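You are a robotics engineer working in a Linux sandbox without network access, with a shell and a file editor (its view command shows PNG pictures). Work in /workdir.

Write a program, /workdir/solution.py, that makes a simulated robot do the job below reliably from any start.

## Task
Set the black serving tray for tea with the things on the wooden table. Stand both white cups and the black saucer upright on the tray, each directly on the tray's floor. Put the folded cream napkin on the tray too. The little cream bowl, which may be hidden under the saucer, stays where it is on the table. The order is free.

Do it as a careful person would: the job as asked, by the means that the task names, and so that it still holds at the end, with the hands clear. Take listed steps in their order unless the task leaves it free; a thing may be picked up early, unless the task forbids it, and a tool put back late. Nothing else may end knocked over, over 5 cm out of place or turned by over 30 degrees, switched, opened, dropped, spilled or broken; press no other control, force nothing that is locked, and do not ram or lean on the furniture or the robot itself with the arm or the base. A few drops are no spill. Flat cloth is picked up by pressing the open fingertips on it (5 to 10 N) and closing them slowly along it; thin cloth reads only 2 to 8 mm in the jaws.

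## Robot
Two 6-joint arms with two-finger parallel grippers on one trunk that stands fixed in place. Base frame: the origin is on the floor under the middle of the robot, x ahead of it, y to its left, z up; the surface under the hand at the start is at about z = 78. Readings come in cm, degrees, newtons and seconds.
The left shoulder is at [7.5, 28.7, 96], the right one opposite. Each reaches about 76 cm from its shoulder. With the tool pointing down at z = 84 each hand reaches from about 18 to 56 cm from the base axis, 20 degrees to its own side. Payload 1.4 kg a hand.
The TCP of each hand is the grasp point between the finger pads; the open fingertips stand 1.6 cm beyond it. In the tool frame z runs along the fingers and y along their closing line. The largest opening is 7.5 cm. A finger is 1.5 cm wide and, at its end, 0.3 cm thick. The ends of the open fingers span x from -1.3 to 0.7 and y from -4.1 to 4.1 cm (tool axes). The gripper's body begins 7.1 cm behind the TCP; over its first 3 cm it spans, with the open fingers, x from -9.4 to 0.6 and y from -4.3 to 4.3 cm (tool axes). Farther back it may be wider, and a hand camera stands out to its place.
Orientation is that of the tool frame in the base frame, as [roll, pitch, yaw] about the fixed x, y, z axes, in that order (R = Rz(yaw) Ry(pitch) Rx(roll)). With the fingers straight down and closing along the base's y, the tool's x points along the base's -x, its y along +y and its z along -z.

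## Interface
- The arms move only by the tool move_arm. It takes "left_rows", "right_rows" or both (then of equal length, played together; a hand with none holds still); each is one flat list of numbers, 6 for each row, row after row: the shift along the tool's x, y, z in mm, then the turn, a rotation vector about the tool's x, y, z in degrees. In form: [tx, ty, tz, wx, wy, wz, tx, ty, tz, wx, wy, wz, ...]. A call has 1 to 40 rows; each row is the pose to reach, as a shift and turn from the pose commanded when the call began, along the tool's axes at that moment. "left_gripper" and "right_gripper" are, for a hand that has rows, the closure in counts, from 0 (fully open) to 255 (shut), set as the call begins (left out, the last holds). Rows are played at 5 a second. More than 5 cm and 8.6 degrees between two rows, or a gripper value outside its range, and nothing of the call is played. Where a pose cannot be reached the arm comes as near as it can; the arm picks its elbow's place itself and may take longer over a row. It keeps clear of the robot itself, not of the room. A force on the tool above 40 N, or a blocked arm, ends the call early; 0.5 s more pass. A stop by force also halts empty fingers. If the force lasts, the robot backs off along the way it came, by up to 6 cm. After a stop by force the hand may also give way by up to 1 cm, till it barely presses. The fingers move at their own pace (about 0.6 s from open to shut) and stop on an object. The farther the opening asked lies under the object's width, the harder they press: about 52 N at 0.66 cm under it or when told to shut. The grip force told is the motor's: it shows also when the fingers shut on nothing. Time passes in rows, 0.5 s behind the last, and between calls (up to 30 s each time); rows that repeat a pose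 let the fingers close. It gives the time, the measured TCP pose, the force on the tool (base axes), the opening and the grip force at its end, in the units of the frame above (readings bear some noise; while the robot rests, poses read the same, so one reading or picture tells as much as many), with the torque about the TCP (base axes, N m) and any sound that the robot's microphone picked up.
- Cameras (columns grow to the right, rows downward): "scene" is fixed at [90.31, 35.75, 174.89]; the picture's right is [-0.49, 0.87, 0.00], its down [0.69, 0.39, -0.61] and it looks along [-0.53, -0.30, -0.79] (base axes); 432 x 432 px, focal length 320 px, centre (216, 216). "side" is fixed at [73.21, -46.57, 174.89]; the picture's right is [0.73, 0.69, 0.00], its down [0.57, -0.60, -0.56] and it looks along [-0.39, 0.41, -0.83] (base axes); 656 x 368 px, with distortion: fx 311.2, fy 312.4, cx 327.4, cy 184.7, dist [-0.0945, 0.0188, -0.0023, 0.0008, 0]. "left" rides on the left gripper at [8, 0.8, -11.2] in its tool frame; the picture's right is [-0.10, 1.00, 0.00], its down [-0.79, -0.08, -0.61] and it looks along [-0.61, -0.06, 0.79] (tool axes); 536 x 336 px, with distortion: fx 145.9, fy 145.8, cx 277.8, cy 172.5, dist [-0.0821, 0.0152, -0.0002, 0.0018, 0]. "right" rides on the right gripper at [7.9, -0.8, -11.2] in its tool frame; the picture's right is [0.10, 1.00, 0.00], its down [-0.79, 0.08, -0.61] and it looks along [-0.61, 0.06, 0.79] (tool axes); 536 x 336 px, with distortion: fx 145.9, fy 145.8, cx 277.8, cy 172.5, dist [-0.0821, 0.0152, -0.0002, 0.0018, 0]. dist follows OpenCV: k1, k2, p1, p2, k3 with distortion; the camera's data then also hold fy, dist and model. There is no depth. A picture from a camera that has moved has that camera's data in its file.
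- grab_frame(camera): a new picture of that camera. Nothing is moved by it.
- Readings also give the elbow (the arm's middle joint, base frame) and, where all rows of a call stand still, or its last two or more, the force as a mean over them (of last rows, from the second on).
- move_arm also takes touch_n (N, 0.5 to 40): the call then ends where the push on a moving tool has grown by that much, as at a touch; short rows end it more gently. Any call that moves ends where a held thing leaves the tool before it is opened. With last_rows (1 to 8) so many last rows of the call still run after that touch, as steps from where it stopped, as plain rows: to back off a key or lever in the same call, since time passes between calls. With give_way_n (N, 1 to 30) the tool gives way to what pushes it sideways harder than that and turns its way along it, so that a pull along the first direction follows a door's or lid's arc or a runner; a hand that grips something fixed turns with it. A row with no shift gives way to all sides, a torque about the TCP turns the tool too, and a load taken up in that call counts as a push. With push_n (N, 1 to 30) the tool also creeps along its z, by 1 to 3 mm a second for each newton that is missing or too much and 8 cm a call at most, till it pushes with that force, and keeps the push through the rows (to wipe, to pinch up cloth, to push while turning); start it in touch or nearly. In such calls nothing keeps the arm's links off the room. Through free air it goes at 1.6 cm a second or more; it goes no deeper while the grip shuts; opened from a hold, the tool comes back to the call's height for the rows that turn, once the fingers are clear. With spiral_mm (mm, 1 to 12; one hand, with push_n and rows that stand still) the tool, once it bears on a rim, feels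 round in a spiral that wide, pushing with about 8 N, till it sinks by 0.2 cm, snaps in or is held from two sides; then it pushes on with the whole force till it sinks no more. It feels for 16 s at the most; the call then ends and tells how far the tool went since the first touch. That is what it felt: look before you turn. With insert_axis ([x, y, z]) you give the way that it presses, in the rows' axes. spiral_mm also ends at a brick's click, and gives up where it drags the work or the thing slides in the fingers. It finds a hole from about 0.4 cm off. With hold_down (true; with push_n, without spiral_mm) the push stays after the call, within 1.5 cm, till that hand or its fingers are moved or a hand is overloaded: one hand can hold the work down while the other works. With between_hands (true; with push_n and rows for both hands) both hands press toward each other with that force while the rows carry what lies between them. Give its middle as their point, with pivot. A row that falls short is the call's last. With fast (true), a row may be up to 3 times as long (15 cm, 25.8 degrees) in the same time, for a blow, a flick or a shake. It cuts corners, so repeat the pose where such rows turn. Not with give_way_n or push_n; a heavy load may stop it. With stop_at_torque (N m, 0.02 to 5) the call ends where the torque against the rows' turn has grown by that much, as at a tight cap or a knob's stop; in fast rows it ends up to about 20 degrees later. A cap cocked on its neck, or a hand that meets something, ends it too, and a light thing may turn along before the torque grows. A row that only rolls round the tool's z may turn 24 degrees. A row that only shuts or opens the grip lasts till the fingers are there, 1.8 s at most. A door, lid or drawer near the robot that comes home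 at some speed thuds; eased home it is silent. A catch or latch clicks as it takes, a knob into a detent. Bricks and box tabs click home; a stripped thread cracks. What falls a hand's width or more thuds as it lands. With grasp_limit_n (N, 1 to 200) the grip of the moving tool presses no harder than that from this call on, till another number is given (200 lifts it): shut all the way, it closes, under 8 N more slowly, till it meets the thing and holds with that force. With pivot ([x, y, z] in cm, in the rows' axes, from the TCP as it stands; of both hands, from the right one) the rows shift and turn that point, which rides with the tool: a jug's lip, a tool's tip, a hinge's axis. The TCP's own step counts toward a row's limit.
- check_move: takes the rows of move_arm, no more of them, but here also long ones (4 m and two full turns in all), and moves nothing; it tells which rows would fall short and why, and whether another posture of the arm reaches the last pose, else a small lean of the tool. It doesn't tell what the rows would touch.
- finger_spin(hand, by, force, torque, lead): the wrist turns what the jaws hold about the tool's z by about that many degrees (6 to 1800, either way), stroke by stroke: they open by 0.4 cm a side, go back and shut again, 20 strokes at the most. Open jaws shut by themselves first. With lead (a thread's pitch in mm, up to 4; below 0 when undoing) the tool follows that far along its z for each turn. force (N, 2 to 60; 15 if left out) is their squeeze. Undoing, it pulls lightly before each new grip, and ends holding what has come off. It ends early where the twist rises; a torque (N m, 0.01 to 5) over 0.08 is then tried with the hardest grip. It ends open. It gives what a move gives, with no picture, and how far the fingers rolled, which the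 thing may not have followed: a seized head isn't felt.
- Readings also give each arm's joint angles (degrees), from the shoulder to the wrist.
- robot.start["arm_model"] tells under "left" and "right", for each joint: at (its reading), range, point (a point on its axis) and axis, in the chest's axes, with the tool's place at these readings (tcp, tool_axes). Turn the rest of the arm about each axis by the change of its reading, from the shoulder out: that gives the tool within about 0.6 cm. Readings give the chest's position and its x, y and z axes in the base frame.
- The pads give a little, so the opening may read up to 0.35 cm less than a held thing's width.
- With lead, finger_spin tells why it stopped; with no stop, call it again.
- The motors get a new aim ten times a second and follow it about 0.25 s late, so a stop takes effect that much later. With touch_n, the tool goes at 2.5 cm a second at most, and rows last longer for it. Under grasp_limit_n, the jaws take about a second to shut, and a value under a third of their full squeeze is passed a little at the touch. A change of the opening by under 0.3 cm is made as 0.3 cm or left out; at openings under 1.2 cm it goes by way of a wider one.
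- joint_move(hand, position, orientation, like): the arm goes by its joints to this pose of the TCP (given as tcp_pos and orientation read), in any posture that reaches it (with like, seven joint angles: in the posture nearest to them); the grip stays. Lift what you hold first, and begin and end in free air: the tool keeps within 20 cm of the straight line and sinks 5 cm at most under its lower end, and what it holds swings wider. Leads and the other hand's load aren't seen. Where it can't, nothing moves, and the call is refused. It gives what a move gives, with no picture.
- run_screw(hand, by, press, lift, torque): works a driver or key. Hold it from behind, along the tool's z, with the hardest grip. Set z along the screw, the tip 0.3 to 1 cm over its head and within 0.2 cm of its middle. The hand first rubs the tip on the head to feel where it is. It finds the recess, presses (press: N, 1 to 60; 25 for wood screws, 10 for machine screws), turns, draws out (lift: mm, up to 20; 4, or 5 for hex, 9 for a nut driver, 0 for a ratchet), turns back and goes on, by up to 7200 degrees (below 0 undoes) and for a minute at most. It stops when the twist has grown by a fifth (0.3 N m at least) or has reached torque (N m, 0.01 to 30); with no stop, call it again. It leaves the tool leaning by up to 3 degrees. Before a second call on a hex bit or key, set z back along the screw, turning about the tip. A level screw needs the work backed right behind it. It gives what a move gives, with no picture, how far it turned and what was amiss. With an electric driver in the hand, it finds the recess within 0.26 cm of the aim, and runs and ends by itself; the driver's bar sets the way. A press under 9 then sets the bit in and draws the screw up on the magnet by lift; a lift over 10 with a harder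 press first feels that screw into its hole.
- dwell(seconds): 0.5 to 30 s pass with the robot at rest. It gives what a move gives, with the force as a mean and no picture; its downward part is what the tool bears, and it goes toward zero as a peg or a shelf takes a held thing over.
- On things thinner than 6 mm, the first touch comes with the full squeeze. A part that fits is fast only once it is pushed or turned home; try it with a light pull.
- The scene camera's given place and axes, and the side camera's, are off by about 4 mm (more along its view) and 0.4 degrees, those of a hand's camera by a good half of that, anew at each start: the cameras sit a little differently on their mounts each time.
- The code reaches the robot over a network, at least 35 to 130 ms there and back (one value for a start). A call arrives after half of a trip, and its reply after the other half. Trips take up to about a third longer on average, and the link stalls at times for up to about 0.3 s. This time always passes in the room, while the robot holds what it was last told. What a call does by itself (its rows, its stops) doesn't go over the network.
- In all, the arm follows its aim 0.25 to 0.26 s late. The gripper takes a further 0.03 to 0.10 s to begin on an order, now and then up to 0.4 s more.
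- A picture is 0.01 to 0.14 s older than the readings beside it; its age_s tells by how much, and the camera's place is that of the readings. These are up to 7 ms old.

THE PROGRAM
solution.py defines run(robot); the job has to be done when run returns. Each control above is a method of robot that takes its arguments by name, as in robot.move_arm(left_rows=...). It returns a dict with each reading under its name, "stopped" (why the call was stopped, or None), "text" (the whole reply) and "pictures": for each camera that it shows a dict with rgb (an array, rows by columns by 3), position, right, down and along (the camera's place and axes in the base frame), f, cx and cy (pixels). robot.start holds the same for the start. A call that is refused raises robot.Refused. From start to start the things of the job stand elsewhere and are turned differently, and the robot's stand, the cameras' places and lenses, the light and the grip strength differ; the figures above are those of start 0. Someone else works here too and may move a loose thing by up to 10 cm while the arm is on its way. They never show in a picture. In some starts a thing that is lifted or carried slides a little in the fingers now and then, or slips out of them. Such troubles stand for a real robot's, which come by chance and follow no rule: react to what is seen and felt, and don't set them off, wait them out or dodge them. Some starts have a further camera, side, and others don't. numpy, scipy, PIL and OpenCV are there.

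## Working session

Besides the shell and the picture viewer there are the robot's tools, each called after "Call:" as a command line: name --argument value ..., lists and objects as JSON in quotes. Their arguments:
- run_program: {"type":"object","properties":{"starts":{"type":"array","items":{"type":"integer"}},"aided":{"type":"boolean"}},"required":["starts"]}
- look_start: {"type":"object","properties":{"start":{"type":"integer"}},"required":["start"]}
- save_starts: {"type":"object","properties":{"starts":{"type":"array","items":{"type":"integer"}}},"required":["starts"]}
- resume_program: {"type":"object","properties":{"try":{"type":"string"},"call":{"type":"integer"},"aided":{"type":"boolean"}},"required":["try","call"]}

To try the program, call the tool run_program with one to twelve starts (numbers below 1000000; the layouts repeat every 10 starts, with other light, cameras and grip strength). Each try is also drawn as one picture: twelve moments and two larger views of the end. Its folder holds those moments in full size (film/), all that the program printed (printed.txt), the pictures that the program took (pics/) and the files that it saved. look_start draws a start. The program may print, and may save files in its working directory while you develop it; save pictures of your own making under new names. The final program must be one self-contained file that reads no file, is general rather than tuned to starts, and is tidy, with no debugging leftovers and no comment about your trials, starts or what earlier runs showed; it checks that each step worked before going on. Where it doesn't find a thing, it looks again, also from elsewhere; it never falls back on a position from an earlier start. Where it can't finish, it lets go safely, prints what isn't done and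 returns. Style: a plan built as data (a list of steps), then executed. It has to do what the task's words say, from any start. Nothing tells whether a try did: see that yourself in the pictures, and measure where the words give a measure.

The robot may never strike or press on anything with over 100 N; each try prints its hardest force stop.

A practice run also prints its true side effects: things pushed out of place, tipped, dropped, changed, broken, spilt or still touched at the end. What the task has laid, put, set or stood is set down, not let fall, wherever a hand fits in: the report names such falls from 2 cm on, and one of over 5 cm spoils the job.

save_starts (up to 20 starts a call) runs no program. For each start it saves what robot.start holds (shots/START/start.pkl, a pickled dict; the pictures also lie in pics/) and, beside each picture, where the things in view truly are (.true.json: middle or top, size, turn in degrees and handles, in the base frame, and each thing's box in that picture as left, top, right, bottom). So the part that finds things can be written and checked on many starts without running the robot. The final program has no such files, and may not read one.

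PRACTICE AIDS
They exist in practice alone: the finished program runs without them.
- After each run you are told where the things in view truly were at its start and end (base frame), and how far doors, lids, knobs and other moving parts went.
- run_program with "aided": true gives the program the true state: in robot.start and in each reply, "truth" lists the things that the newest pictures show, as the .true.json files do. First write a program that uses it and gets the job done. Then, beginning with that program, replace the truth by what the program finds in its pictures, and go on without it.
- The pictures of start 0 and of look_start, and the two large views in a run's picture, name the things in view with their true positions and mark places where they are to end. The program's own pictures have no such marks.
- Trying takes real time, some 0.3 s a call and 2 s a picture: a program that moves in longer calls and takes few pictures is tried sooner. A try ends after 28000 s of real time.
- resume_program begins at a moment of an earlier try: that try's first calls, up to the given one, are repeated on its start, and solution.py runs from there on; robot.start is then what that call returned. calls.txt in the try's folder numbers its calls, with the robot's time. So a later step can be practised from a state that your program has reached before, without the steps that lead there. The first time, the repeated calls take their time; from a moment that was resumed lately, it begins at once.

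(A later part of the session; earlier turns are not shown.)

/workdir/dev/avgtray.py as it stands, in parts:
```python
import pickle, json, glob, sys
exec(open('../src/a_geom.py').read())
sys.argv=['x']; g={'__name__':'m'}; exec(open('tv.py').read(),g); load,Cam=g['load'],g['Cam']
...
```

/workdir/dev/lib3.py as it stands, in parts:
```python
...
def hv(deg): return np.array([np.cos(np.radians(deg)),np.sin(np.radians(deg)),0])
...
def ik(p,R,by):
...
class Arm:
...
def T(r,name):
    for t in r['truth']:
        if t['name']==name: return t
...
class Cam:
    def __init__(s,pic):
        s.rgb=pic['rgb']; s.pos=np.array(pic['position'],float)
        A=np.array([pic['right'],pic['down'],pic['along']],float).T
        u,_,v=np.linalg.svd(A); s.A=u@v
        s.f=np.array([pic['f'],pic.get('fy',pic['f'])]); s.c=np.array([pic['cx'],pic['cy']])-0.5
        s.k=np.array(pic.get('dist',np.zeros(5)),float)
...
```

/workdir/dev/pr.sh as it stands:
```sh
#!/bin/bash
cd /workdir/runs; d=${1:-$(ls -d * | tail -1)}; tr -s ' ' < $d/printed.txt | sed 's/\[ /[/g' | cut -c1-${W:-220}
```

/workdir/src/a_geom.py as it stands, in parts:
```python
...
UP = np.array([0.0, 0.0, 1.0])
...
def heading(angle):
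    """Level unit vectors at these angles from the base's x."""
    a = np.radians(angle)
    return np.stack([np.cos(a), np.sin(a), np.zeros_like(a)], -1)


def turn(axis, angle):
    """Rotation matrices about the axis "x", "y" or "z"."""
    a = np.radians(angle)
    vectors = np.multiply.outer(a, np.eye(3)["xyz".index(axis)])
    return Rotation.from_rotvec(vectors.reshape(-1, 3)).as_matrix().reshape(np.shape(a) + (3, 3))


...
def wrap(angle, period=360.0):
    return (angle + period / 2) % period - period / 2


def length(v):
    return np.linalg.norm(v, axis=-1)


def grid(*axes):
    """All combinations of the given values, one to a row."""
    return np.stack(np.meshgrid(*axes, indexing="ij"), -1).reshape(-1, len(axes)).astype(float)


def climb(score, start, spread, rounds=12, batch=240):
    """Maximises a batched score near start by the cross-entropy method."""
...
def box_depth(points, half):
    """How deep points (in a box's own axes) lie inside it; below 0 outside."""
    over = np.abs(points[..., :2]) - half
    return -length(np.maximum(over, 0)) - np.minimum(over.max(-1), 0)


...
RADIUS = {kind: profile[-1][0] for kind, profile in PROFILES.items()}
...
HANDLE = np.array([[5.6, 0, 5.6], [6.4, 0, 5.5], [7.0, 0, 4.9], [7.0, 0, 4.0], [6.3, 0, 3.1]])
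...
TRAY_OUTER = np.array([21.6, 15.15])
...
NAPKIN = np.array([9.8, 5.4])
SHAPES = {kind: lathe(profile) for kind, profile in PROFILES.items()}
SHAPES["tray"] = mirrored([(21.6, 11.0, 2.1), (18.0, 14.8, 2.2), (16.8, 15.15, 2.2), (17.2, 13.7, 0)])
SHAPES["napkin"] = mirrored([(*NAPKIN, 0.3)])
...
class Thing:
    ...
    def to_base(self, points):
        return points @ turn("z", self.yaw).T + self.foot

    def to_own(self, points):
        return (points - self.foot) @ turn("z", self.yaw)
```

View /workdir/pics/m1.png

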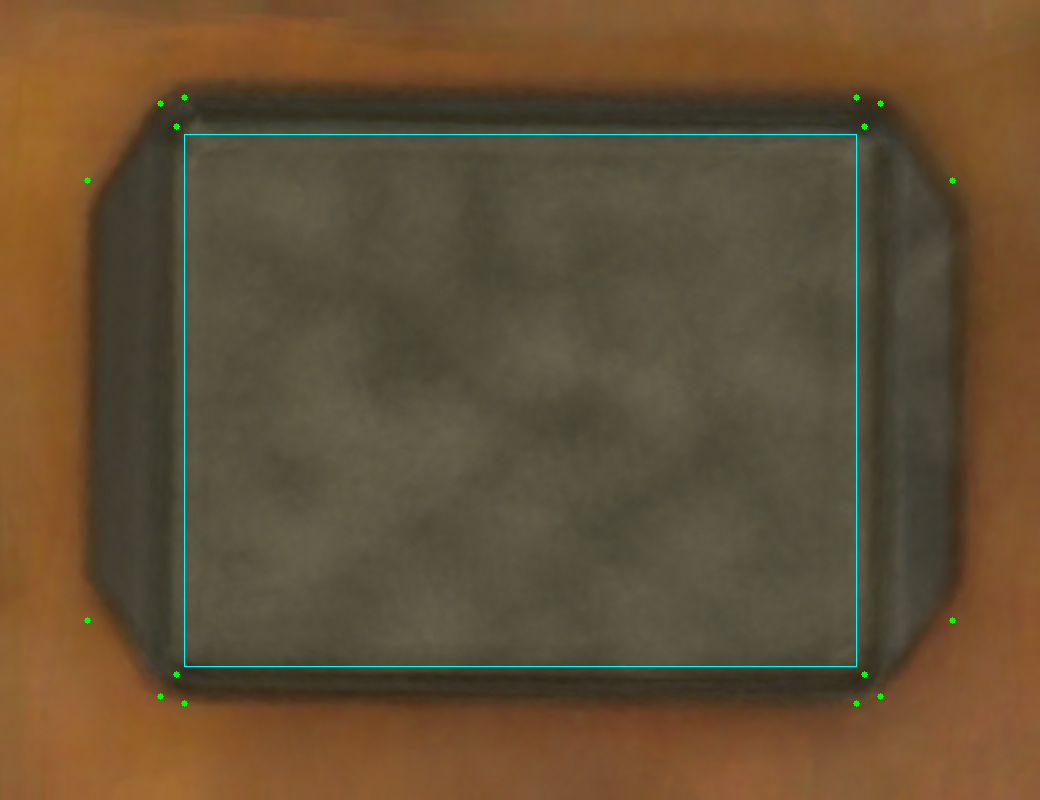

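```bash
cd /workdir/src; python3 - <<'EOF'
s=open('a_geom.py').read()
s=s.replace("[(21.6, 11.0, 2.1), (18.0, 14.8, 2.2), (16.8, 15.15, 2.2), (17.2, 13.7, 0)]","[(21.6, 9.3, 2.1), (18.2, 14.4, 2.2), (17.0, 15.15, 2.2), (17.6, 14.2, 0)]")
open('a_geom.py','w').write(s)
EOF
cat > b_kin.py <<'EOF'


# ---------------------------------------------------------------- the arms' build

YAW_AXIS = {"left": np.array([6.0, 30.0, 96.0]), "right": np.array([6.0, -30.0, 96.0])}
SHOULDER_OUT, UPPER_ARM, FOREARM, FOREARM_BEND = 2.0, 26.4, 25.224, 13.76
WRIST_LINK = 7.4
TCP_FROM_WRIST = np.array([4.4, 0.0, 16.65])


def joints_for(hand, tcp, frame):
    """Inverse kinematics: azimuth, shoulder, elbow, wrist pitch, wrist side, roll."""
    x, z = frame[..., 0], frame[..., 2]
    wrist = tcp - frame @ TCP_FROM_WRIST - YAW_AXIS[hand]
    azimuth = np.degrees(np.arctan2(wrist[..., 1], wrist[..., 0]))
    outward, across = heading(azimuth), heading(azimuth + 90)
    side = np.arcsin(np.clip((z * across).sum(-1), -1, 1))
    pitch = np.arctan2(-z[..., 2], (z * outward).sum(-1))
    x0 = -np.sin(pitch)[..., None] * outward - np.cos(pitch)[..., None] * UP
    roll = np.arctan2((x * np.cross(z, x0)).sum(-1), (x * x0).sum(-1))
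    out = length(wrist[..., :2]) - WRIST_LINK * np.cos(pitch) - SHOULDER_OUT
    high = wrist[..., 2] + WRIST_LINK * np.sin(pitch)
    bend = np.arccos(np.clip((out ** 2 + high ** 2 - UPPER_ARM ** 2 - FOREARM ** 2)
                             / (2 * UPPER_ARM * FOREARM), -1, 1))
    shoulder = np.arctan2(out, high) - np.arctan2(FOREARM * np.sin(bend), UPPER_ARM + FOREARM * np.cos(bend))
    shoulder, elbow, pitch, side, roll = np.degrees(np.broadcast_arrays(shoulder, bend, pitch, side, roll))
    elbow = elbow + FOREARM_BEND
    return np.stack([azimuth, shoulder, elbow, pitch - shoulder - elbow + 90, side, roll], -1)


def skeleton(hand, joints):
    """Forward kinematics: the shoulder, elbow, two wrist points and TCP, and the tool's frame."""
    azimuth, shoulder, elbow, wrist, side, roll = joints

    def dipped(angle):
        return np.cos(np.radians(angle)) * heading(azimuth) - np.sin(np.radians(angle)) * UP

    pitch = shoulder + elbow + wrist - 90
    side, roll = np.radians([side, roll])
    z = np.cos(side) * dipped(pitch) + np.sin(side) * heading(azimuth + 90)
    x = np.cos(roll) * dipped(pitch + 90) + np.sin(roll) * np.cross(z, dipped(pitch + 90))
    frame = np.column_stack([x, np.cross(z, x), z])
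    links = [YAW_AXIS[hand] + SHOULDER_OUT * heading(azimuth), UPPER_ARM * dipped(shoulder - 90),
             FOREARM * dipped(shoulder + elbow - 90 - FOREARM_BEND), WRIST_LINK * dipped(pitch),
             frame @ TCP_FROM_WRIST]
    return np.cumsum(links, 0), frame


def arm_balls(hand, tcp, frame):
    """Balls (x, y, z, radius) that cover an arm and its gripper."""
    bones = skeleton(hand, joints_for(hand, tcp, frame))[0]
    balls = [(*p, 6.0) for a, b in zip(bones[:3], bones[1:4]) for p in np.linspace(a, b, 7)]
    gripper = [(0, 0, 0, 2.0), (-1, 0, -4, 4.0), (-4.4, 0, -9, 6.0), (-4.4, 0, -14, 5.5),
               (3, 0, -13, 2.0), (8, 0, -12, 2.8)]
    return np.array(balls + [(*(tcp + frame @ g[:3]), g[3]) for g in gripper])
EOF
cat > c_see.py <<'EOF'


# ---------------------------------------------------------------- seeing

SEARCH_CELL = 0.5
SEARCH_X = np.arange(8.0, 100.0, SEARCH_CELL)
SEARCH_Y = np.arange(-72.0, 72.0, SEARCH_CELL)
TABLE_X, TABLE_Y = (18.0, 92.0), (-62.0, 60.0)       # where things are looked for
PALE = ("cup", "napkin", "bowl")


class View:
    """A picture with its camera, and maps of how pale and how wooden each pixel looks."""

    def __init__(self, picture, balls=()):
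        self.place = np.array(picture["position"], float)
        axes = np.array([picture["right"], picture["down"], picture["along"]], float).T
        self.axes = Rotation.from_matrix(axes).as_matrix()
        self.focal = np.array([picture["f"], picture.get("fy", picture["f"])], float)
        self.centre = np.array([picture["cx"], picture["cy"]], float) - 0.5
        self.lens = np.array(picture.get("dist", np.zeros(5)), float)
        self.rgb = np.asarray(picture["rgb"])[..., :3]
        soft = cv2.GaussianBlur(self.rgb.astype(np.float32), (0, 0), 0.7)
        self.wood = (soft[..., 0] - soft[..., 1]) / (soft.sum(2) + 20) / 0.1
        self.pale = np.log(soft[..., 2] + 15) / 0.5
        self.light = np.log(soft.mean(2) + 10) / 0.3
        self.open = np.ones(self.wood.shape, np.float32)     # 0 where the robot is in the way
        for *middle, radius in balls:
            depth = (middle - self.place) @ self.axes[:, 2]
            if depth > 2 * radius:
                u, v = self.project(np.array(middle))
                cv2.circle(self.open, (int(u), int(v)), int(self.focal[0] * radius / depth), 0, -1)

    def project(self, points):
        q = (points - self.place) @ self.axes
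        depth = np.maximum(q[..., 2], 1e-3)
        x, y = q[..., 0] / depth, q[..., 1] / depth
        r2 = np.minimum(x * x + y * y, 9.0)
        k1, k2, p1, p2, k3 = self.lens
        gain = 1 + r2 * (k1 + r2 * (k2 + r2 * k3))
        bent = np.stack([x * gain + 2 * p1 * x * y + p2 * (r2 + 2 * x * x),
                         y * gain + 2 * p2 * x * y + p1 * (r2 + 2 * y * y)], -1)
        return np.clip(bent * self.focal + self.centre, -3000, 3000)

    def rays(self, pixels):
        matrix = np.array([[self.focal[0], 0, self.centre[0]], [0, self.focal[1], self.centre[1]], [0, 0, 1]])
        flat = cv2.undistortPointsIter(np.asarray(pixels, float).reshape(-1, 1, 2), matrix, self.lens,
                                       None, None, (3, 40, 1e-6)).reshape(-1, 2)
        rays = np.c_[flat, np.ones(len(flat))] @ self.axes.T
        return rays / length(rays)[:, None]

    @staticmethod
    def read(image, pixels):
        return map_coordinates(image, [pixels[..., 1], pixels[..., 0]], order=1, cval=0.0)

    def from_above(self, image, z):
        """The image as it would look from straight above, for things at height z."""
        x, y = np.meshgrid(SEARCH_X, SEARCH_Y, indexing="ij")
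        pixels = self.project(np.stack([x, y, np.full_like(x, z)], -1)).astype(np.float32)
        return cv2.remap(image, pixels[..., 0], pixels[..., 1], cv2.INTER_LINEAR)

    def silhouette(self, cloud, count):
        """Points along the outline of a convex cloud, and the outward normals in the picture."""
        pixels = self.project(cloud)
        hull = cv2.convexHull(pixels.astype(np.float32), returnPoints=False)[:, 0]
        hull = np.r_[hull, hull[0]]
        run = np.r_[0, np.cumsum(length(np.diff(pixels[hull], axis=0)))]

        def at(share):
            return np.stack([np.interp(share * run[-1], run, cloud[hull, k], period=run[-1]) for k in range(3)], -1)

        share = (np.arange(count) + 0.5) / count
        along = self.project(at(share + 0.3 / count)) - self.project(at(share - 0.3 / count))
        normals = along[:, ::-1] * (1, -1) / (length(along)[:, None] + 1e-9)
        points = at(share)
        return points, normals * np.sign(((self.project(points) - pixels.mean(0)) * normals).sum())

    def contrast(self, kind, points, normals, reach):
        """How like an edge of that kind of thing each point looks (-1..1), and whether it is in sight."""
        pixels = self.project(points)
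        inner, outer = pixels - reach * normals, pixels + reach * normals
        if kind in PALE:
            step = self.read(self.pale, inner) - self.read(self.pale, outer)
        else:
            step = self.read(self.wood, outer) - self.read(self.wood, inner)
        seen = np.minimum(self.read(self.open, inner), self.read(self.open, outer)) > 0.99
        return seen * step / (np.abs(step) + 0.6), seen


@dataclass
class Sighting:
    thing: Thing
    quality: float                   # mean contrast along the part of the outline in sight
    seen: float                      # that part's share


def fit_outline(view, guess, spread=1.2):
    """Shifts (and turns) a thing on its level until its outline lies on the picture's edges."""
    kind, thing = guess.kind, guess
    spreads = [spread, spread] + {"tray": [2.0], "napkin": [4.0, 0.07, 0.07]}.get(kind, [])
    for reach, scale in ((2.5, 1.0), (1.3, 0.3)):
        cloud = SHAPES[kind] * np.r_[thing.half / NAPKIN, 1]
        points, normals = view.silhouette(thing.to_base(cloud), 96 if kind == "tray" else 56)
        own = thing.to_own(points)

        def placed(x):
            x = np.pad(x, ((0, 0), (0, 5 - x.shape[1])))
            stretched = own * np.c_[np.exp(x[:, 3:]), np.ones(len(x))][:, None]
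            shift = np.c_[x[:, :2], np.zeros(len(x))]
            return stretched @ turn("z", thing.yaw + x[:, 2]).transpose(0, 2, 1) + (thing.foot + shift)[:, None]

        def score(x):
            return view.contrast(kind, placed(x), normals, reach)[0].mean(1) - 0.002 * length(x / spreads) ** 2

        best = climb(score, np.zeros(len(spreads)), scale * np.array(spreads), rounds=6, batch=160)[0]
        values, seen = view.contrast(kind, placed(best[None]), normals, reach)
        best = np.pad(best, (0, 5 - len(best)))
        thing = replace(thing, foot=thing.foot + np.r_[best[:2], 0], yaw=thing.yaw + best[2],
                        half=thing.half * np.exp(best[3:]))
    return Sighting(thing, values.sum() / max(seen.sum(), 1), seen.mean())


def candidates(views, kind, z, count):
    """The likeliest places of a thing with its foot at z: alike inside, unlike just outside."""
    size = {"tray": 30, "napkin": 14, "saucer": 11}.get(kind, 8)
    span = np.arange(-size, size + 0.01, SEARCH_CELL)
    cells = grid(span, span, [0]).reshape(len(span), len(span), 3)
    level = z + {"tray": 2.0, "napkin": 0.3, "cup": 4.5}.get(kind, 2.2)
    looks = sight = 0
    for view in views:
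        plain = np.clip((1.5 - view.wood) / 0.8, 0, 1)
        white = np.clip((view.pale - np.percentile(view.pale, 99) + 2.0) / 1.2, 0, 1)
        image = {"tray": plain, "saucer": plain * (1 - white)}.get(kind, plain * white)
        looks = looks + view.from_above((image * view.open).astype(np.float32), level)
        sight = sight + view.from_above(view.open, level)
    looks = np.where(sight > 0.5, looks / np.maximum(sight, 0.5), 0.4).astype(np.float32)
    yaws = {"tray": np.arange(0, 180, 5), "napkin": np.arange(0, 180, 10)}.get(kind, [0])
    scores = []
    for yaw in yaws:
        own = cells @ turn("z", yaw)
        if kind == "tray":
            depth = box_depth(own, TRAY_OUTER - (0.8, 0))
        elif kind == "napkin":
            depth = box_depth(own, NAPKIN)
        else:
            depth = RADIUS[kind] - length(own)
        inside, around = (depth > 0.3) & (depth < 5), (depth < -0.5) & (depth > -2.8)
        scores.append(cv2.filter2D(looks, -1, (inside / inside.sum() - around / around.sum()).astype(np.float32)))
    best, which = np.max(scores, 0), np.argmax(scores, 0)
    x, y = np.meshgrid(SEARCH_X, SEARCH_Y, indexing="ij")
    best[(x < TABLE_X[0]) | (x > TABLE_X[1]) | (y < TABLE_Y[0]) | (y > TABLE_Y[1])] = -1
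    found = []
    for _ in range(count):
        i = np.unravel_index(best.argmax(), best.shape)
        if best[i] > 0.15:
            found.append((Thing(kind, np.array([x[i], y[i], z]), float(yaws[which[i]])), float(best[i])))
        best[np.hypot(x - x[i], y - y[i]) < 7] = -1
    return found


def handle_direction(views, cups):
    """The direction of a cup's handle; cups holds the cup as it lies in each view."""
    angles = np.arange(0, 360, 5)
    total = np.zeros(len(angles))
    for view, cup in zip(views, cups):
        body = np.zeros(view.wood.shape, np.float32)
        outline = view.project(view.silhouette(SHAPES["cup"] * (1.1, 1.1, 1.02) + cup.foot, 40)[0])
        cv2.fillConvexPoly(body, np.round(outline).astype(np.int32), 1)
        pixels = view.project(HANDLE @ turn("z", angles).transpose(0, 2, 1) + cup.foot)
        shown = view.read(view.open * (1 - body), pixels) > 0.5
        pale = view.read(view.pale, pixels)
        sides = [np.where(np.roll(shown, k, 0), np.roll(pale, k, 0), -np.inf) for k in (4, -4)]
        beside = np.where(np.isfinite(np.maximum(*sides)), np.maximum(*sides), pale)
        total += np.where(shown, np.clip(pale - beside, -0.5, 1.5) - 0.2, 0).mean(1)
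    return float(angles[(total + 0.5 * (np.roll(total, 1) + np.roll(total, -1))).argmax()])
EOF
cat > /workdir/dev/ld.py <<'EOF'
import pickle, json, glob, sys, time
import numpy as np
np.set_printoptions(precision=2,suppress=True,linewidth=170)
for _f in sorted(glob.glob('/workdir/src/[a-y]_*.py')): exec(compile(open(_f).read(),_f,'exec'))
def load(s):
    st=pickle.load(open(f'/workdir/shots/{s}/start.pkl','rb'))
    tr={t['name']:t for f in glob.glob(f'/workdir/shots/{s}/pics/*.true.json') for t in json.load(open(f))['things']}
    return st,tr
def balls_of(st):
    return np.concatenate([arm_balls(h,np.array(st[h+'_tcp_pos']),Rotation.from_euler('xyz',st[h+'_orientation'],degrees=True).as_matrix()) for h in('left','right')])
def true_things(tr):
    o={}
    o['tray']=Thing('tray',np.r_[tr['serving tray']['centre'][:2],78],tr['serving tray']['yaw'])
    o['saucer']=Thing('saucer',np.r_[tr['saucer']['centre'][:2],tr['saucer']['foot_top_z'][0]])
    if 'tasting bowl' in tr: o['bowl']=Thing('bowl',np.r_[tr['tasting bowl']['centre'][:2],78])
    for n in('large cup','small cup'):
        t=tr[n]; o[n]=Thing('cup',np.r_[t['centre'][:2],t['foot_top_z'][0]]-1.35*heading(t['yaw']),t['yaw'])
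    c=np.array(tr['napkin']['corners'])[:,:2]; (x,y),(a,b),ang=cv2.minAreaRect(c.astype(np.float32))
    o['napkin']=Thing('napkin',np.r_[c.mean(0),78],(ang if a>b else ang+90))
    return o
EOF
cat > /workdir/dev/t1.py <<'EOF'
exec(open('/workdir/dev/ld.py').read())
E={}
for s in range(20):
    st,tr=load(s); T=true_things(tr); b=balls_of(st); t0=time.time()
    for c in('scene','side'):
        v=View(st['pictures'][c],b); line=f'{s:2d} {c:5s}'
        for kind,z,n,names in(('tray',78,1,['tray']),('saucer',81,1,['saucer']),('napkin',78,1,['napkin']),('cup',78,2,['large cup','small cup'])):
            cs=candidates([v],kind,z,n+2)
            for g,sc in cs[:n]:
                f=fit_outline(v,g); nm=min(names,key=lambda k:length(T[k].foot-f.thing.foot)); e=f.thing.foot[:2]-T[nm].foot[:2]
                if kind=='cup': f.thing.yaw=handle_direction([v],[f.thing])
                dy=wrap(f.thing.yaw-T[nm].yaw,360 if kind=='cup' else 180)
                line+=f' |{nm[:3]} {sc:.2f} q{f.quality:.2f} {e[0]:4.1f},{e[1]:4.1f} {dy:3.0f}'
                E.setdefault((s,c),{})[nm]=e
            line+=' (%.2f)'%(cs[n][1] if len(cs)>n else 0)
        print(line)
print(time.time()-t0)
pickle.dump(E,open('/tmp/E.pkl','wb'))
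EOF
cd /workdir/dev; python3 t1.py
```

```text
 0 scene |tra 0.76 q0.61  0.1,-0.6   0 (0.50) |sau 0.95 q0.74 -0.2,-0.9   0 (0.45) |nap 0.98 q0.83 -0.3,-0.5  -0 (0.50) |sma 0.90 q0.82 -0.1,-0.6  -4 |lar 0.62 q0.35 37.2, 5.1 165 (0.59)
 0 side  |tra 0.60 q0.41  0.3,-0.8   2 (0.47) |sau 0.92 q0.68  0.1,-0.8   0 (0.44) |nap 0.98 q0.80  0.0,-0.3   0 (0.62) |sma 0.72 q0.78  0.0,-0.4   1 |lar 0.62 q0.34 38.2,-0.6  50 (0.59)
 1 scene |tra 0.67 q0.53 -0.1, 0.3  -0 (0.58) |sau 0.92 q0.74  0.2, 0.2   0 (0.44) |nap 0.99 q0.82  0.0, 0.5   0 (0.49) |lar 0.63 q0.32 36.8, 7.1 167 |lar 0.60 q0.36 39.0,17.3 -13 (0.58)
 1 side  |tra 0.91 q0.64  0.9, 0.2  -0 (0.46) |sau 0.97 q0.69  1.3, 0.7   0 (0.44) |nap 0.93 q0.77  0.9, 0.8   0 (0.59) |sma 0.82 q0.80  1.0, 0.1  -1 |lar 0.64 q0.32 41.8,12.8  77 (0.62)
 2 scene |tra 0.93 q0.66  0.2, 0.2   1 (0.49) |sau 0.92 q0.72  0.3, 0.6   0 (0.45) |nap 0.99 q0.82 -0.0, 0.8  -0 (0.63) |sma 0.84 q0.78  0.3, 0.2   2 |lar 0.68 q0.72 -0.2, 0.2   1 (0.63)
 2 side  |tra 0.77 q0.52 -0.4, 0.2   1 (0.56) |sau 0.92 q0.62 -0.4,-0.2   0 (0.45) |nap 0.97 q0.78 -0.4, 0.1  -0 (0.60) |lar 0.62 q0.33 34.5, 3.6 116 |sma 0.61 q0.76 -0.3, 0.3  -3 (0.61)
 3 scene |tra 0.92 q0.67  0.0, 0.1   1 (0.47) |sau 0.93 q0.67 -0.1, 0.0   0 (0.45) |nap 0.99 q0.78 -0.4, 0.4  -0 (0.62) |sma 0.79 q0.80  0.1, 0.1   3 |lar 0.66 q0.67 -0.8, 0.1  -2 (0.62)
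 3 side  |tra 0.75 q0.52  0.2, 0.1   2 (0.58) |sau 0.91 q0.69  0.0, 0.1   0 (0.43) |nap 0.99 q0.80 -0.1, 0.3  -0 (0.53) |sma 0.68 q0.75  0.1, 0.1   3 |lar 0.63 q0.33 44.5,-8.1 -177 (0.61)
 4 scene |tra 0.67 q0.48  0.1, 0.2   1 (0.48) |sau 0.95 q0.71  0.0, 0.7   0 (0.45) |nap 0.98 q0.81 -0.3, 0.9  -0 (0.51) |sma 0.86 q0.80 -0.0, 0.2   2 |lar 0.64 q0.32 41.7,-5.0 -123 (0.62)
 4 side  |tra 0.54 q0.40  0.3, 0.4   0 (0.54) |sau 0.92 q0.69  0.1, 0.3   0 (0.40) |nap 0.99 q0.81  0.1, 0.6  -0 (0.56) |sma 0.69 q0.73  0.1, 1.0   7 |lar 0.63 q0.34 40.1,-9.7 -133 (0.61)
 5 scene |tra 0.76 q0.52  0.5,-0.5   1 (0.44) |sau 0.88 q0.69  1.0,-0.1   0 (0.46) |nap 0.93 q0.79  0.5, 0.2  -0 (0.64) |sma 0.70 q0.80  0.6,-0.7  -4 |lar 0.61 q0.30 41.9, 0.6 118 (0.58)
 5 side  |tra 0.93 q0.73 -0.0,-0.3   1 (0.49) |sau 0.96 q0.73 -0.1,-0.3   0 (0.45) |nap 0.98 q0.81 -0.2,-0.1   0 (0.49) |sma 0.88 q0.81 -0.0,-0.2  -4 |lar 0.64 q0.35 36.9,-4.0  48 (0.63)
 6 scene |tra 0.80 q0.61  0.5,-0.5   0 (0.44) |sau 0.96 q0.67  0.6,-0.5   0 (0.45) |nap 0.93 q0.77  0.4,-0.1  -0 (0.60) |sma 0.69 q0.76  0.7,-0.4   3 |lar 0.61 q0.29 42.8, 4.6 -148 (0.61)
 6 side  |tra 0.92 q0.71 -0.2,-0.1   0 (0.49) |sau 0.94 q0.73 -0.2,-0.3   0 (0.44) |nap 0.99 q0.81 -0.4, 0.0   0 (0.53) |sma 0.90 q0.80 -0.3,-0.1  -2 |lar 0.61 q0.35 37.2,-0.1 142 (0.61)
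 7 scene |tra 0.93 q0.76 -0.7, 0.1   0 (0.47) |sau 0.96 q0.75 -1.0,-0.1   0 (0.45) |nap 0.98 q0.83 -0.9, 0.1  -0 (0.53) |sma 0.90 q0.82 -0.7, 0.4   2 |lar 0.62 q0.37 36.5, 1.9 -28 (0.60)
 7 side  |tra 0.88 q0.69 -0.2, 0.5   1 (0.46) |sau 0.85 q0.62  0.0, 0.2   0 (0.45) |nap 0.95 q0.74 -0.2, 0.6  -1 (0.57) |sma 0.68 q0.77 -0.3, 0.7   2 |lar 0.62 q0.43 44.3, 5.1  37 (0.56)
 8 scene |tra 0.89 q0.67  0.8,-0.4   1 (0.47) |sau 0.95 q0.69  0.9,-0.3   0 (0.44) |nap 0.99 q0.81  0.7,-0.0   0 (0.56) |sma 0.86 q0.84  1.0,-0.7   0 |lar 0.64 q0.72  0.6,-0.4   0 (0.63)
 8 side  |tra 0.81 q0.57 -0.1,-0.5   1 (0.44) |sau 0.90 q0.68  0.0,-0.3   0 (0.45) |nap 0.98 q0.81 -0.2,-0.1  -0 (0.50) |sma 0.68 q0.78  0.2,-0.2   0 |lar 0.63 q0.34 36.3,-1.8 130 (0.61)
 9 scene |tra 0.93 q0.75  0.3,-0.8   1 (0.49) |sau 0.95 q0.71  0.3,-0.3   0 (0.44) |nap 0.98 q0.82  0.1,-0.4   0 (0.64) |sma 0.93 q0.76 -0.0,-0.6  -5 |lar 0.67 q0.73  0.0,-1.4   2 (0.62)
 9 side  |tra 0.80 q0.66 -0.3,-0.2   1 (0.48) |sau 0.73 q0.61 -0.2,-0.3   0 (0.44) |nap 0.99 q0.76 -0.3, 0.1   0 (0.58) |sma 0.75 q0.78 -0.3, 0.1   0 |lar 0.62 q0.30 45.8,10.3  62 (0.61)
10 scene |tra 0.74 q0.55  0.3,-0.6   2 (0.46) |sau 0.91 q0.69  0.4,-0.4   0 (0.44) |nap 0.99 q0.80  0.3, 0.1   1 (0.57) |sma 0.67 q0.80 -0.4,-0.2   1 |lar 0.63 q0.34 40.3, 2.1  65 (0.62)
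10 side  |tra 0.76 q0.58  0.3,-0.6   0 (0.49) |sau 0.94 q0.71  0.5,-0.5   0 (0.45) |nap 0.98 q0.82  0.2,-0.4   0 (0.62) |sma 0.89 q0.76  0.3,-0.6   1 |lar 0.69 q0.76 -0.1,-1.0   0 (0.62)
11 scene |tra 0.88 q0.57 -0.7,-0.8  -0 (0.45) |sau 0.90 q0.68 -0.5,-0.5   0 (0.46) |nap 0.95 q0.79 -0.8,-0.3   1 (0.62) |sma 0.64 q0.81 -0.8,-1.5 -91 |lar 0.62 q0.28 39.8,16.0 -108 (0.61)
11 side  |tra 0.90 q0.72 -1.5,-1.0  -0 (0.47) |sau 0.92 q0.66 -0.9,-1.2   0 (0.44) |nap 0.94 q0.72 -0.9,-0.8  -1 (0.63) |sma 0.79 q0.81 -1.2,-0.4  -1 |lar 0.63 q0.73 -2.0,-1.4  -3 (0.60)
12 scene |tra 0.93 q0.71  0.6, 0.6   0 (0.49) |sau 0.93 q0.73  0.9, 1.4   0 (0.45) |nap 0.98 q0.83  0.4, 1.2   0 (0.63) |sma 0.93 q0.81  0.8, 0.5   2 |lar 0.71 q0.76  0.6, 1.3   1 (0.64)
12 side  |tra 0.92 q0.65  0.2, 0.4   0 (0.46) |sau 0.94 q0.66  0.2, 0.4   0 (0.46) |nap 0.99 q0.77  0.0, 0.7  -0 (0.63) |sma 0.64 q0.76  0.2, 0.7  -3 |lar 0.63 q0.35 39.6,15.3 -64 (0.63)
13 scene |tra 0.90 q0.66 -0.1,-0.5   1 (0.46) |sau 0.92 q0.71  0.3, 0.4   0 (0.45) |nap 0.99 q0.83 -0.4, 0.1  -0 (0.72) |sma 0.87 q0.83  0.1,-0.5  -2 |lar 0.75 q0.73 -0.3,-0.2  -2 (0.64)
13 side  |tra 0.90 q0.65  0.2,-0.3   1 (0.46) |sau 0.91 q0.65  0.4,-0.4   0 (0.45) |nap 0.99 q0.76  0.2, 0.1   0 (0.63) |sma 0.70 q0.80  0.1, 0.1   3 |lar 0.64 q0.71 -0.2,-0.0   3 (0.62)
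14 scene |tra 0.64 q0.40  3.4, 0.6   1 (0.46) |sau 0.89 q0.65  2.5, 1.9   0 (0.46) |nap 0.99 q0.82  1.5, 1.6   0 (0.77) |sma 0.86 q0.82  1.0, 0.5   2 |lar 0.70 q0.75  2.0, 1.0   2 (0.65)
14 side  |tra 0.60 q0.37  0.2, 1.6  -0 (0.46) |sau 0.86 q0.65  0.0, 0.3   0 (0.39) |nap 0.81 q0.71  0.0, 0.6  -0 (0.71) |sma 0.71 q0.70 -0.1, 1.1   2 |lar 0.64 q0.33 40.4,-10.8 -123 (0.61)
15 scene |tra 0.90 q0.66  0.5,-0.1   1 (0.47) |sau 0.92 q0.66  0.5,-0.5   0 (0.45) |nap 0.93 q0.71  0.4,-0.0   0 (0.65) |sma 0.74 q0.79  0.1, 0.3   1 |lar 0.67 q0.67 -0.2,-0.4   3 (0.61)
15 side  |tra 0.92 q0.70  0.3, 0.5   1 (0.48) |sau 0.95 q0.70  0.3, 1.4   0 (0.45) |nap 0.98 q0.80  0.1, 1.0   0 (0.54) |sma 0.94 q0.76  0.3, 0.5   1 |lar 0.73 q0.77  0.4, 0.5 -177 (0.65)
16 scene |tra 0.92 q0.63 -0.2,-0.1  -0 (0.49) |sau 0.93 q0.62  0.0, 0.0   0 (0.45) |nap 0.99 q0.77 -0.4, 0.1  -1 (0.73) |sma 0.73 q0.80  0.1,-0.1  -2 |lar 0.71 q0.73 -0.8, 0.0 -23 (0.64)
16 side  |tra 0.89 q0.64 -0.3, 0.4  -0 (0.49) |sau 0.76 q0.58  0.1, 0.4   0 (0.44) |nap 0.98 q0.80 -0.4, 0.9  -0 (0.73) |sma 0.73 q0.76 -1.0, 1.5  -2 |lar 0.70 q0.75 -1.2, 1.0 -43 (0.66)
17 scene |tra 0.86 q0.73 -0.2,-1.0  -0 (0.44) |sau 0.94 q0.67 -0.2,-1.1   0 (0.44) |nap 0.98 q0.79 -0.4,-0.7   0 (0.53) |sma 0.85 q0.78  0.0,-0.8   2 |lar 0.61 q0.35 40.9,-1.3 -138 (0.59)
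17 side  |tra 0.89 q0.69  0.8, 0.2   0 (0.48) |sau 0.92 q0.66  0.4, 0.2   0 (0.45) |nap 0.99 q0.80  0.2, 0.5  -0 (0.65) |sma 0.75 q0.79  0.7, 0.1   2 |lar 0.63 q0.32 40.4,-2.6 -143 (0.62)
18 scene |tra 0.76 q0.54  0.8,-0.5   0 (0.48) |sau 0.88 q0.66  1.1,-0.2   0 (0.46) |nap 0.91 q0.78  0.8, 0.1  -1 (0.52) |sma 0.71 q0.79  1.5,-1.5   0 |lar 0.63 q0.31 40.9, 8.7 -45 (0.58)
18 side  |tra 0.89 q0.72  0.2, 0.6   0 (0.48) |sau 0.96 q0.74  0.0, 0.5   0 (0.45) |nap 0.98 q0.82 -0.0, 0.5  -0 (0.50) |sma 0.96 q0.82  0.3, 0.3   0 |lar 0.67 q0.77  0.0, 0.4   0 (0.63)
19 scene |tra 0.91 q0.73  0.1,-1.1   1 (0.48) |sau 0.93 q0.71  0.5,-0.7   0 (0.45) |nap 0.98 q0.83  0.1,-0.6   0 (0.61) |sma 0.81 q0.78  0.3,-0.8   0 |lar 0.63 q0.36 46.1,13.1  62 (0.62)
19 side  |tra 0.88 q0.68 -0.1, 0.1   0 (0.46) |sau 0.82 q0.63 -0.1,-0.1   0 (0.44) |nap 0.97 q0.78 -0.0, 0.2  -0 (0.58) |sma 0.67 q0.80 -0.4, 1.2  70 |lar 0.63 q0.33 43.8, 5.9 162 (0.61)
0.6823153495788574
```

```bash
cd /workdir/dev; cat > e12.py <<'EOF'
def run(robot):
    L,A=Arm(robot,'left'),Arm(robot,'right')
    print([ (j['range']) for j in robot.start['arm_model']['right']['joints']] if 'joints' in robot.start['arm_model']['right'] else robot.start['arm_model']['right'])
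    p0,R0=A.p,A.R
    for az in (-30,0,40):
      for tilt,rel,roll in ((0,0,0),(15,0,0),(30,0,0),(45,0,0),(57,0,90),(57,0,-90),(30,70,0),(30,-70,0),(45,80,0),(45,-80,0),(57,60,90),(57,-60,-90)):
        R=frame(az+rel,tilt,roll); rows=[]; ps=[]
        for r in np.arange(44,12,-2.0):
            p=np.array([6,-30,83.])+r*hv(az); ps.append(p)
            rows+=list(np.r_[10*R0.T@(p-p0),np.degrees(Rot.from_matrix(R0.T@R).as_rotvec())])
        r=robot.check_move(right_rows=[float(v) for v in rows]); t=r.get('right hand would fall short')
        import re
        m=re.search(r'row (\d+)',str(t)); i=int(m.group(1))-1 if m else -1
        print(az,tilt,rel,roll,'r',44-2*i if m else None,ik(ps[i],R,-30).round(0),str(t)[:110])
EOF
cat lib3.py e12.py > ../solution.py
```

```text
(no output)
```

Call:
run_program --starts '[0]' --aided true

```text
start 0: the program ran to its end; ended at 3 s after 36 calls; force stops 0; side effects: none; picture: runs/014_start0/film.png
truly, at the start (base frame, cm): saucer middle [53.0, -30.0, 82.1], turned -90.0 degrees; tray top [44.5, 11.0, 78.3], turned -11.0 degrees; small cup middle [42.1, 47.3, 81.1], turned 54.0 degrees; large cup middle [32.7, -29.5, 81.4], turned 135.0 degrees; napkin middle [72.9, -23.9, 78.2], its own corners [[71.5, -12.8, 78.1], [72.8, -13.4, 78.4], [71.4, -13.3, 78.2], [73.6, -12.9, 78.2]], 27% lying open; serving tray middle [44.5, 11.0, 79.2], turned -11.0 degrees; tasting bowl middle [53.0, -30.0, 79.5], turned -90.0 degrees
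truly, at the end (base frame, cm): saucer middle [53.0, -30.0, 82.1], turned -90.0 degrees; tray top [44.5, 11.0, 78.3], turned -11.0 degrees; small cup middle [42.1, 47.3, 81.1], turned 54.0 degrees; large cup middle [32.7, -29.5, 81.4], turned 135.0 degrees; napkin middle [72.9, -23.9, 78.2], its own corners [[71.5, -12.8, 78.1], [72.8, -13.4, 78.4], [71.4, -13.3, 78.2], [73.6, -12.9, 78.2]], 27% lying open; serving tray middle [44.5, 11.0, 79.2], turned -11.0 degrees; tasting bowl middle [53.0, -30.0, 79.5], turned -90.0 degrees
, 16 (row 15: the arm would meet the robot's body; short by 0.8 cm and 0.0 degrees; no clear posture rea
0 45 -80 0 r 16 [ 30.  -2. 150.  52. -41. 118.] row 15, 16 (row 15: the arm would meet the robot's body; short by 0.8 cm and 0.0 degrees; no clear posture rea
0 57 60 90 r 18 [-44.  19. 145.  36.  54. -25.] row 14, 15, 16 (row 14: the arm would meet the robot's body; short by 0.4 cm and 0.0 degrees; no clear posture
0 57 -60 -90 r 16 [ 48.  19. 147.  40. -53.  31.] row 15, 16 (row 15: the arm would meet the robot's body; short by 1.5 cm and 0.0 degrees; no clear posture rea
40 0 0 0 r 18 [ 40.   1. 140.  39.   0.  -0.] row 14, 15, 16 (row 14: the arm would meet the robot's body; short by 0.5 cm and 0.0 degrees; no clear posture
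40 15 0 0 r 18 [ 40. -15. 153.  27.   0.  -0.] row 14, 15, 16 (row 14: the arm would meet the robot's body; short by 1.2 cm and 0.0 degrees; no clear posture
40 30 0 0 r 20 [ 40. -25. 162.  13.  -0.   0.] row 13, 14, 15, 16 (row 13: the arm would meet the robot's body; short by 0.4 cm and 0.0 degrees; no clear pos
40 45 0 0 r 28 [ 40. -10. 162. -17.   0.  -0.] row 9, 10, 11, 12, 13, 14, 15, 16 (row 9: the arm would meet the robot's body; short by 1.3 cm and 0.0 degrees
40 57 0 90 r 28 [ 23.  15. 179. -70.  15.  80.] row 9, 10, 11, 12, 13, 14, 15, 16 (row 9: joint 3 at its end (1 is at the shoulder); short by 1.7 cm and 0.0 d
40 57 0 -90 r 30 [ 55.  16. 175. -67. -13. -82.] row 8, 9, 10, 11, 12, 13, 14, 15, 16 (row 8: the arm would meet the robot's body; short by 0.6 cm and 0.0 degr
40 30 70 0 r 18 [ 26. -13. 152.  37.  30. -84.] row 14, 15, 16 (row 14: the arm would meet the robot's body; short by 2.1 cm and 0.0 degrees; no clear posture
40 30 -70 0 r 44 [ 46.  38.  88.  45. -29.  74.] row 1, 2, 3, 4, 5, 6, 14, 15, 16 (row 1: the arm would meet the other arm; short by 2.2 cm and 2.0 degrees; no
40 45 80 0 r 18 [  13.    1.  146.   49.   42. -114.] row 14, 15, 16 (row 14: the arm would meet the robot's body; short by 1.4 cm and 0.0 degrees; no clear posture
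40 45 -80 0 r 44 [ 51.  44.  83.  55. -45.  92.] row 1, 2, 3, 4, 5, 6, 7, 8, 9, 10, 11, 12, 13, 14, 15, 16 (row 1: the arm would meet the other arm; short by 7
40 57 60 90 r 14 [-13.  19. 149.  44.  51. -38.] row 16 (row 16: the arm would meet the robot's body; short by 2.1 cm and 0.0 degrees; no clear posture reaches
40 57 -60 -90 r 44 [ 59.  46.  94.  23. -55. -19.] row 1, 2, 3, 4, 5, 6, 7, 8, 9, 11, 12, 13, 14, 15, 16 (row 1: the arm would meet the other arm; short by 13.7
```

```bash
cd /workdir; W=92 dev/pr.sh 014_start0 | head -24; python3 - <<'EOF'
import pickle
st=pickle.load(open('/workdir/shots/0/start.pkl','rb'))
for h in('left','right'):
    m=st['arm_model'][h]
    print(h,[j['range'] for j in m['joints']] if 'joints' in m else str(m)[:600])
print([k for k in st])
EOF
```

```text
{'at': [-35.95, 4.84, 0.0, 95.45, 79.18, 90.71, -35.7], 'range': [[-148.0, 173.0], [-88.0, 1
-30 0 0 0 r 16 [-30. -4. 145. 39. 0. -0.] row 15, 16 (row 15: the arm would meet the robot's
-30 15 0 0 r 18 [-30. -15. 153. 27. -0. 0.] row 14, 15, 16 (row 14: the arm would meet the r
-30 30 0 0 r 18 [-30. -33. 165. 17. -0. 0.] row 14, 15, 16 (row 14: the arm would meet the r
-30 45 0 0 r 28 [-30. -10. 162. -17. -0. -0.] row 9, 10, 11, 12, 13, 14, 15, 16 (row 9: the 
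-30 57 0 90 r 28 [-47. 15. 179. -70. 15. 80.] row 9, 10, 11, 12, 13, 14, 15, 16 (row 9: join
-30 57 0 -90 r 28 [-13. 15. 179. -70. -15. -80.] row 9, 10, 11, 12, 13, 14, 15, 16 (row 9: j
-30 30 70 0 r 16 [-46. -18. 156. 40. 30. -86.] row 15, 16 (row 15: the arm would meet the ro
-30 30 -70 0 r 16 [-14. -18. 156. 40. -30. 86.] row 15, 16 (row 15: the arm would meet the r
-30 45 80 0 r 18 [-57. 1. 146. 49. 42. -114.] row 14, 15, 16 (row 14: the arm would meet the
-30 45 -80 0 r 16 [0. -2. 150. 52. -41. 118.] row 15, 16 (row 15: the arm would meet the rob
-30 57 60 90 r 20 [-70. 20. 143. 33. 56. -19.] row 13, 14, 15, 16 (row 13: the arm would mee
-30 57 -60 -90 r 16 [18. 19. 147. 40. -53. 31.] row 15, 16 (row 15: the arm would meet the r
0 0 0 0 r 16 [0. -4. 145. 39. 0. 0.] row 15, 16 (row 15: the arm would meet the robot's body
0 15 0 0 r 18 [0. -15. 153. 27. 0. 0.] row 14, 15, 16 (row 14: the arm would meet the robot'
0 30 0 0 r 18 [0. -33. 165. 17. 0. 0.] row 14, 15, 16 (row 14: the arm would meet the robot'
0 45 0 0 r 24 [0. -23. 170. -12. 0. 0.] row 11, 12, 13, 14, 15, 16 (row 11: the arm would me
0 57 0 90 r 28 [-17. 15. 179. -70. 15. 80.] row 9, 10, 11, 12, 13, 14, 15, 16 (row 9: joint 
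0 57 0 -90 r 28 [17. 15. 179. -70. -15. -80.] row 9, 10, 11, 12, 13, 14, 15, 16 (row 9: join
0 30 70 0 r 14 [-19. -23. 159. 44. 30. -89.] row 16 (row 16: the arm would meet the robot's 
0 30 -70 0 r 14 [19. -23. 159. 44. -30. 89.] row 16 (row 16: the arm would meet the robot's 
0 45 80 0 r 16 [-30. -2. 150. 52. 41. -118.] row 15, 16 (row 15: the arm would meet the robo
0 45 -80 0 r 16 [30. -2. 150. 52. -41. 118.] row 15, 16 (row 15: the arm would meet the robo
0 57 60 90 r 18 [-44. 19. 145. 36. 54. -25.] row 14, 15, 16 (row 14: the arm would meet the 
left {'at': [40.78, 9.95, 0.0, 89.37, 80.41, 89.82, 40.61], 'range': [[-148.0, 173.0], [-88.0, 118.0], [0.0, 0.0], [2.0, 175.0], [-88.0, 88.0], [2.0, 178.0], [-118.0, 118.0]], 'point': [[6.0, 30.0, -4.09], [7.51, 28.69, 0.0], [7.51, 28.69, 0.0], [10.97, 25.71, 26.0], [30.01, 9.29, 27.96], [33.03, 6.68, 20.57], [30.04, 9.24, 17.03]], 'axis': [[0.0, 0.0, -1.0], [0.6532, 0.7572, 0.0], [0.0, 0.0, 0.0], [0.6532, 0.7572, 0.0], [0.6532, 0.7572, 0.0], [0.7572, -0.6532, 0.0048], [-0.0016, 0.0055, 1.0]], 'slides': [False, False, False, False, False, False, False], 'tcp': [25.66, 9.19, 3.92], 'tool_axes': [[-
right {'at': [-35.95, 4.84, 0.0, 95.45, 79.18, 90.71, -35.7], 'range': [[-148.0, 173.0], [-88.0, 118.0], [0.0, 0.0], [2.0, 175.0], [-88.0, 88.0], [2.0, 178.0], [-118.0, 118.0]], 'point': [[6.0, -30.0, -4.09], [7.62, -31.17, 0.0], [7.62, -31.17, 0.0], [9.42, -32.48, 26.31], [29.81, -47.26, 27.83], [33.06, -49.62, 20.47], [29.86, -47.36, 16.9]], 'axis': [[0.0, 0.0, 1.0], [0.587, 0.8096, 0.0], [0.0, 0.0, 0.0], [0.587, 0.8096, 0.0], [0.587, 0.8096, 0.0], [-0.8095, 0.587, -0.0091], [0.0001, -0.0154, -0.9999]], 'slides': [False, False, False, False, False, False, False], 'tcp': [25.46, -47.54, 3.8], 'tool
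['stopped', 'text', 'time', 'left_tcp_pos', 'left_orientation', 'left_force', 'left_torque', 'left_width', 'left_finger_force', 'left_joint angles', 'left_elbow', 'right_tcp_pos', 'right_orientation', 'right_force', 'right_torque', 'right_width', 'right_finger_force', 'right_joint angles', 'right_elbow', 'chest position', 'chest axes', 'pictures', 'arm_model']
```

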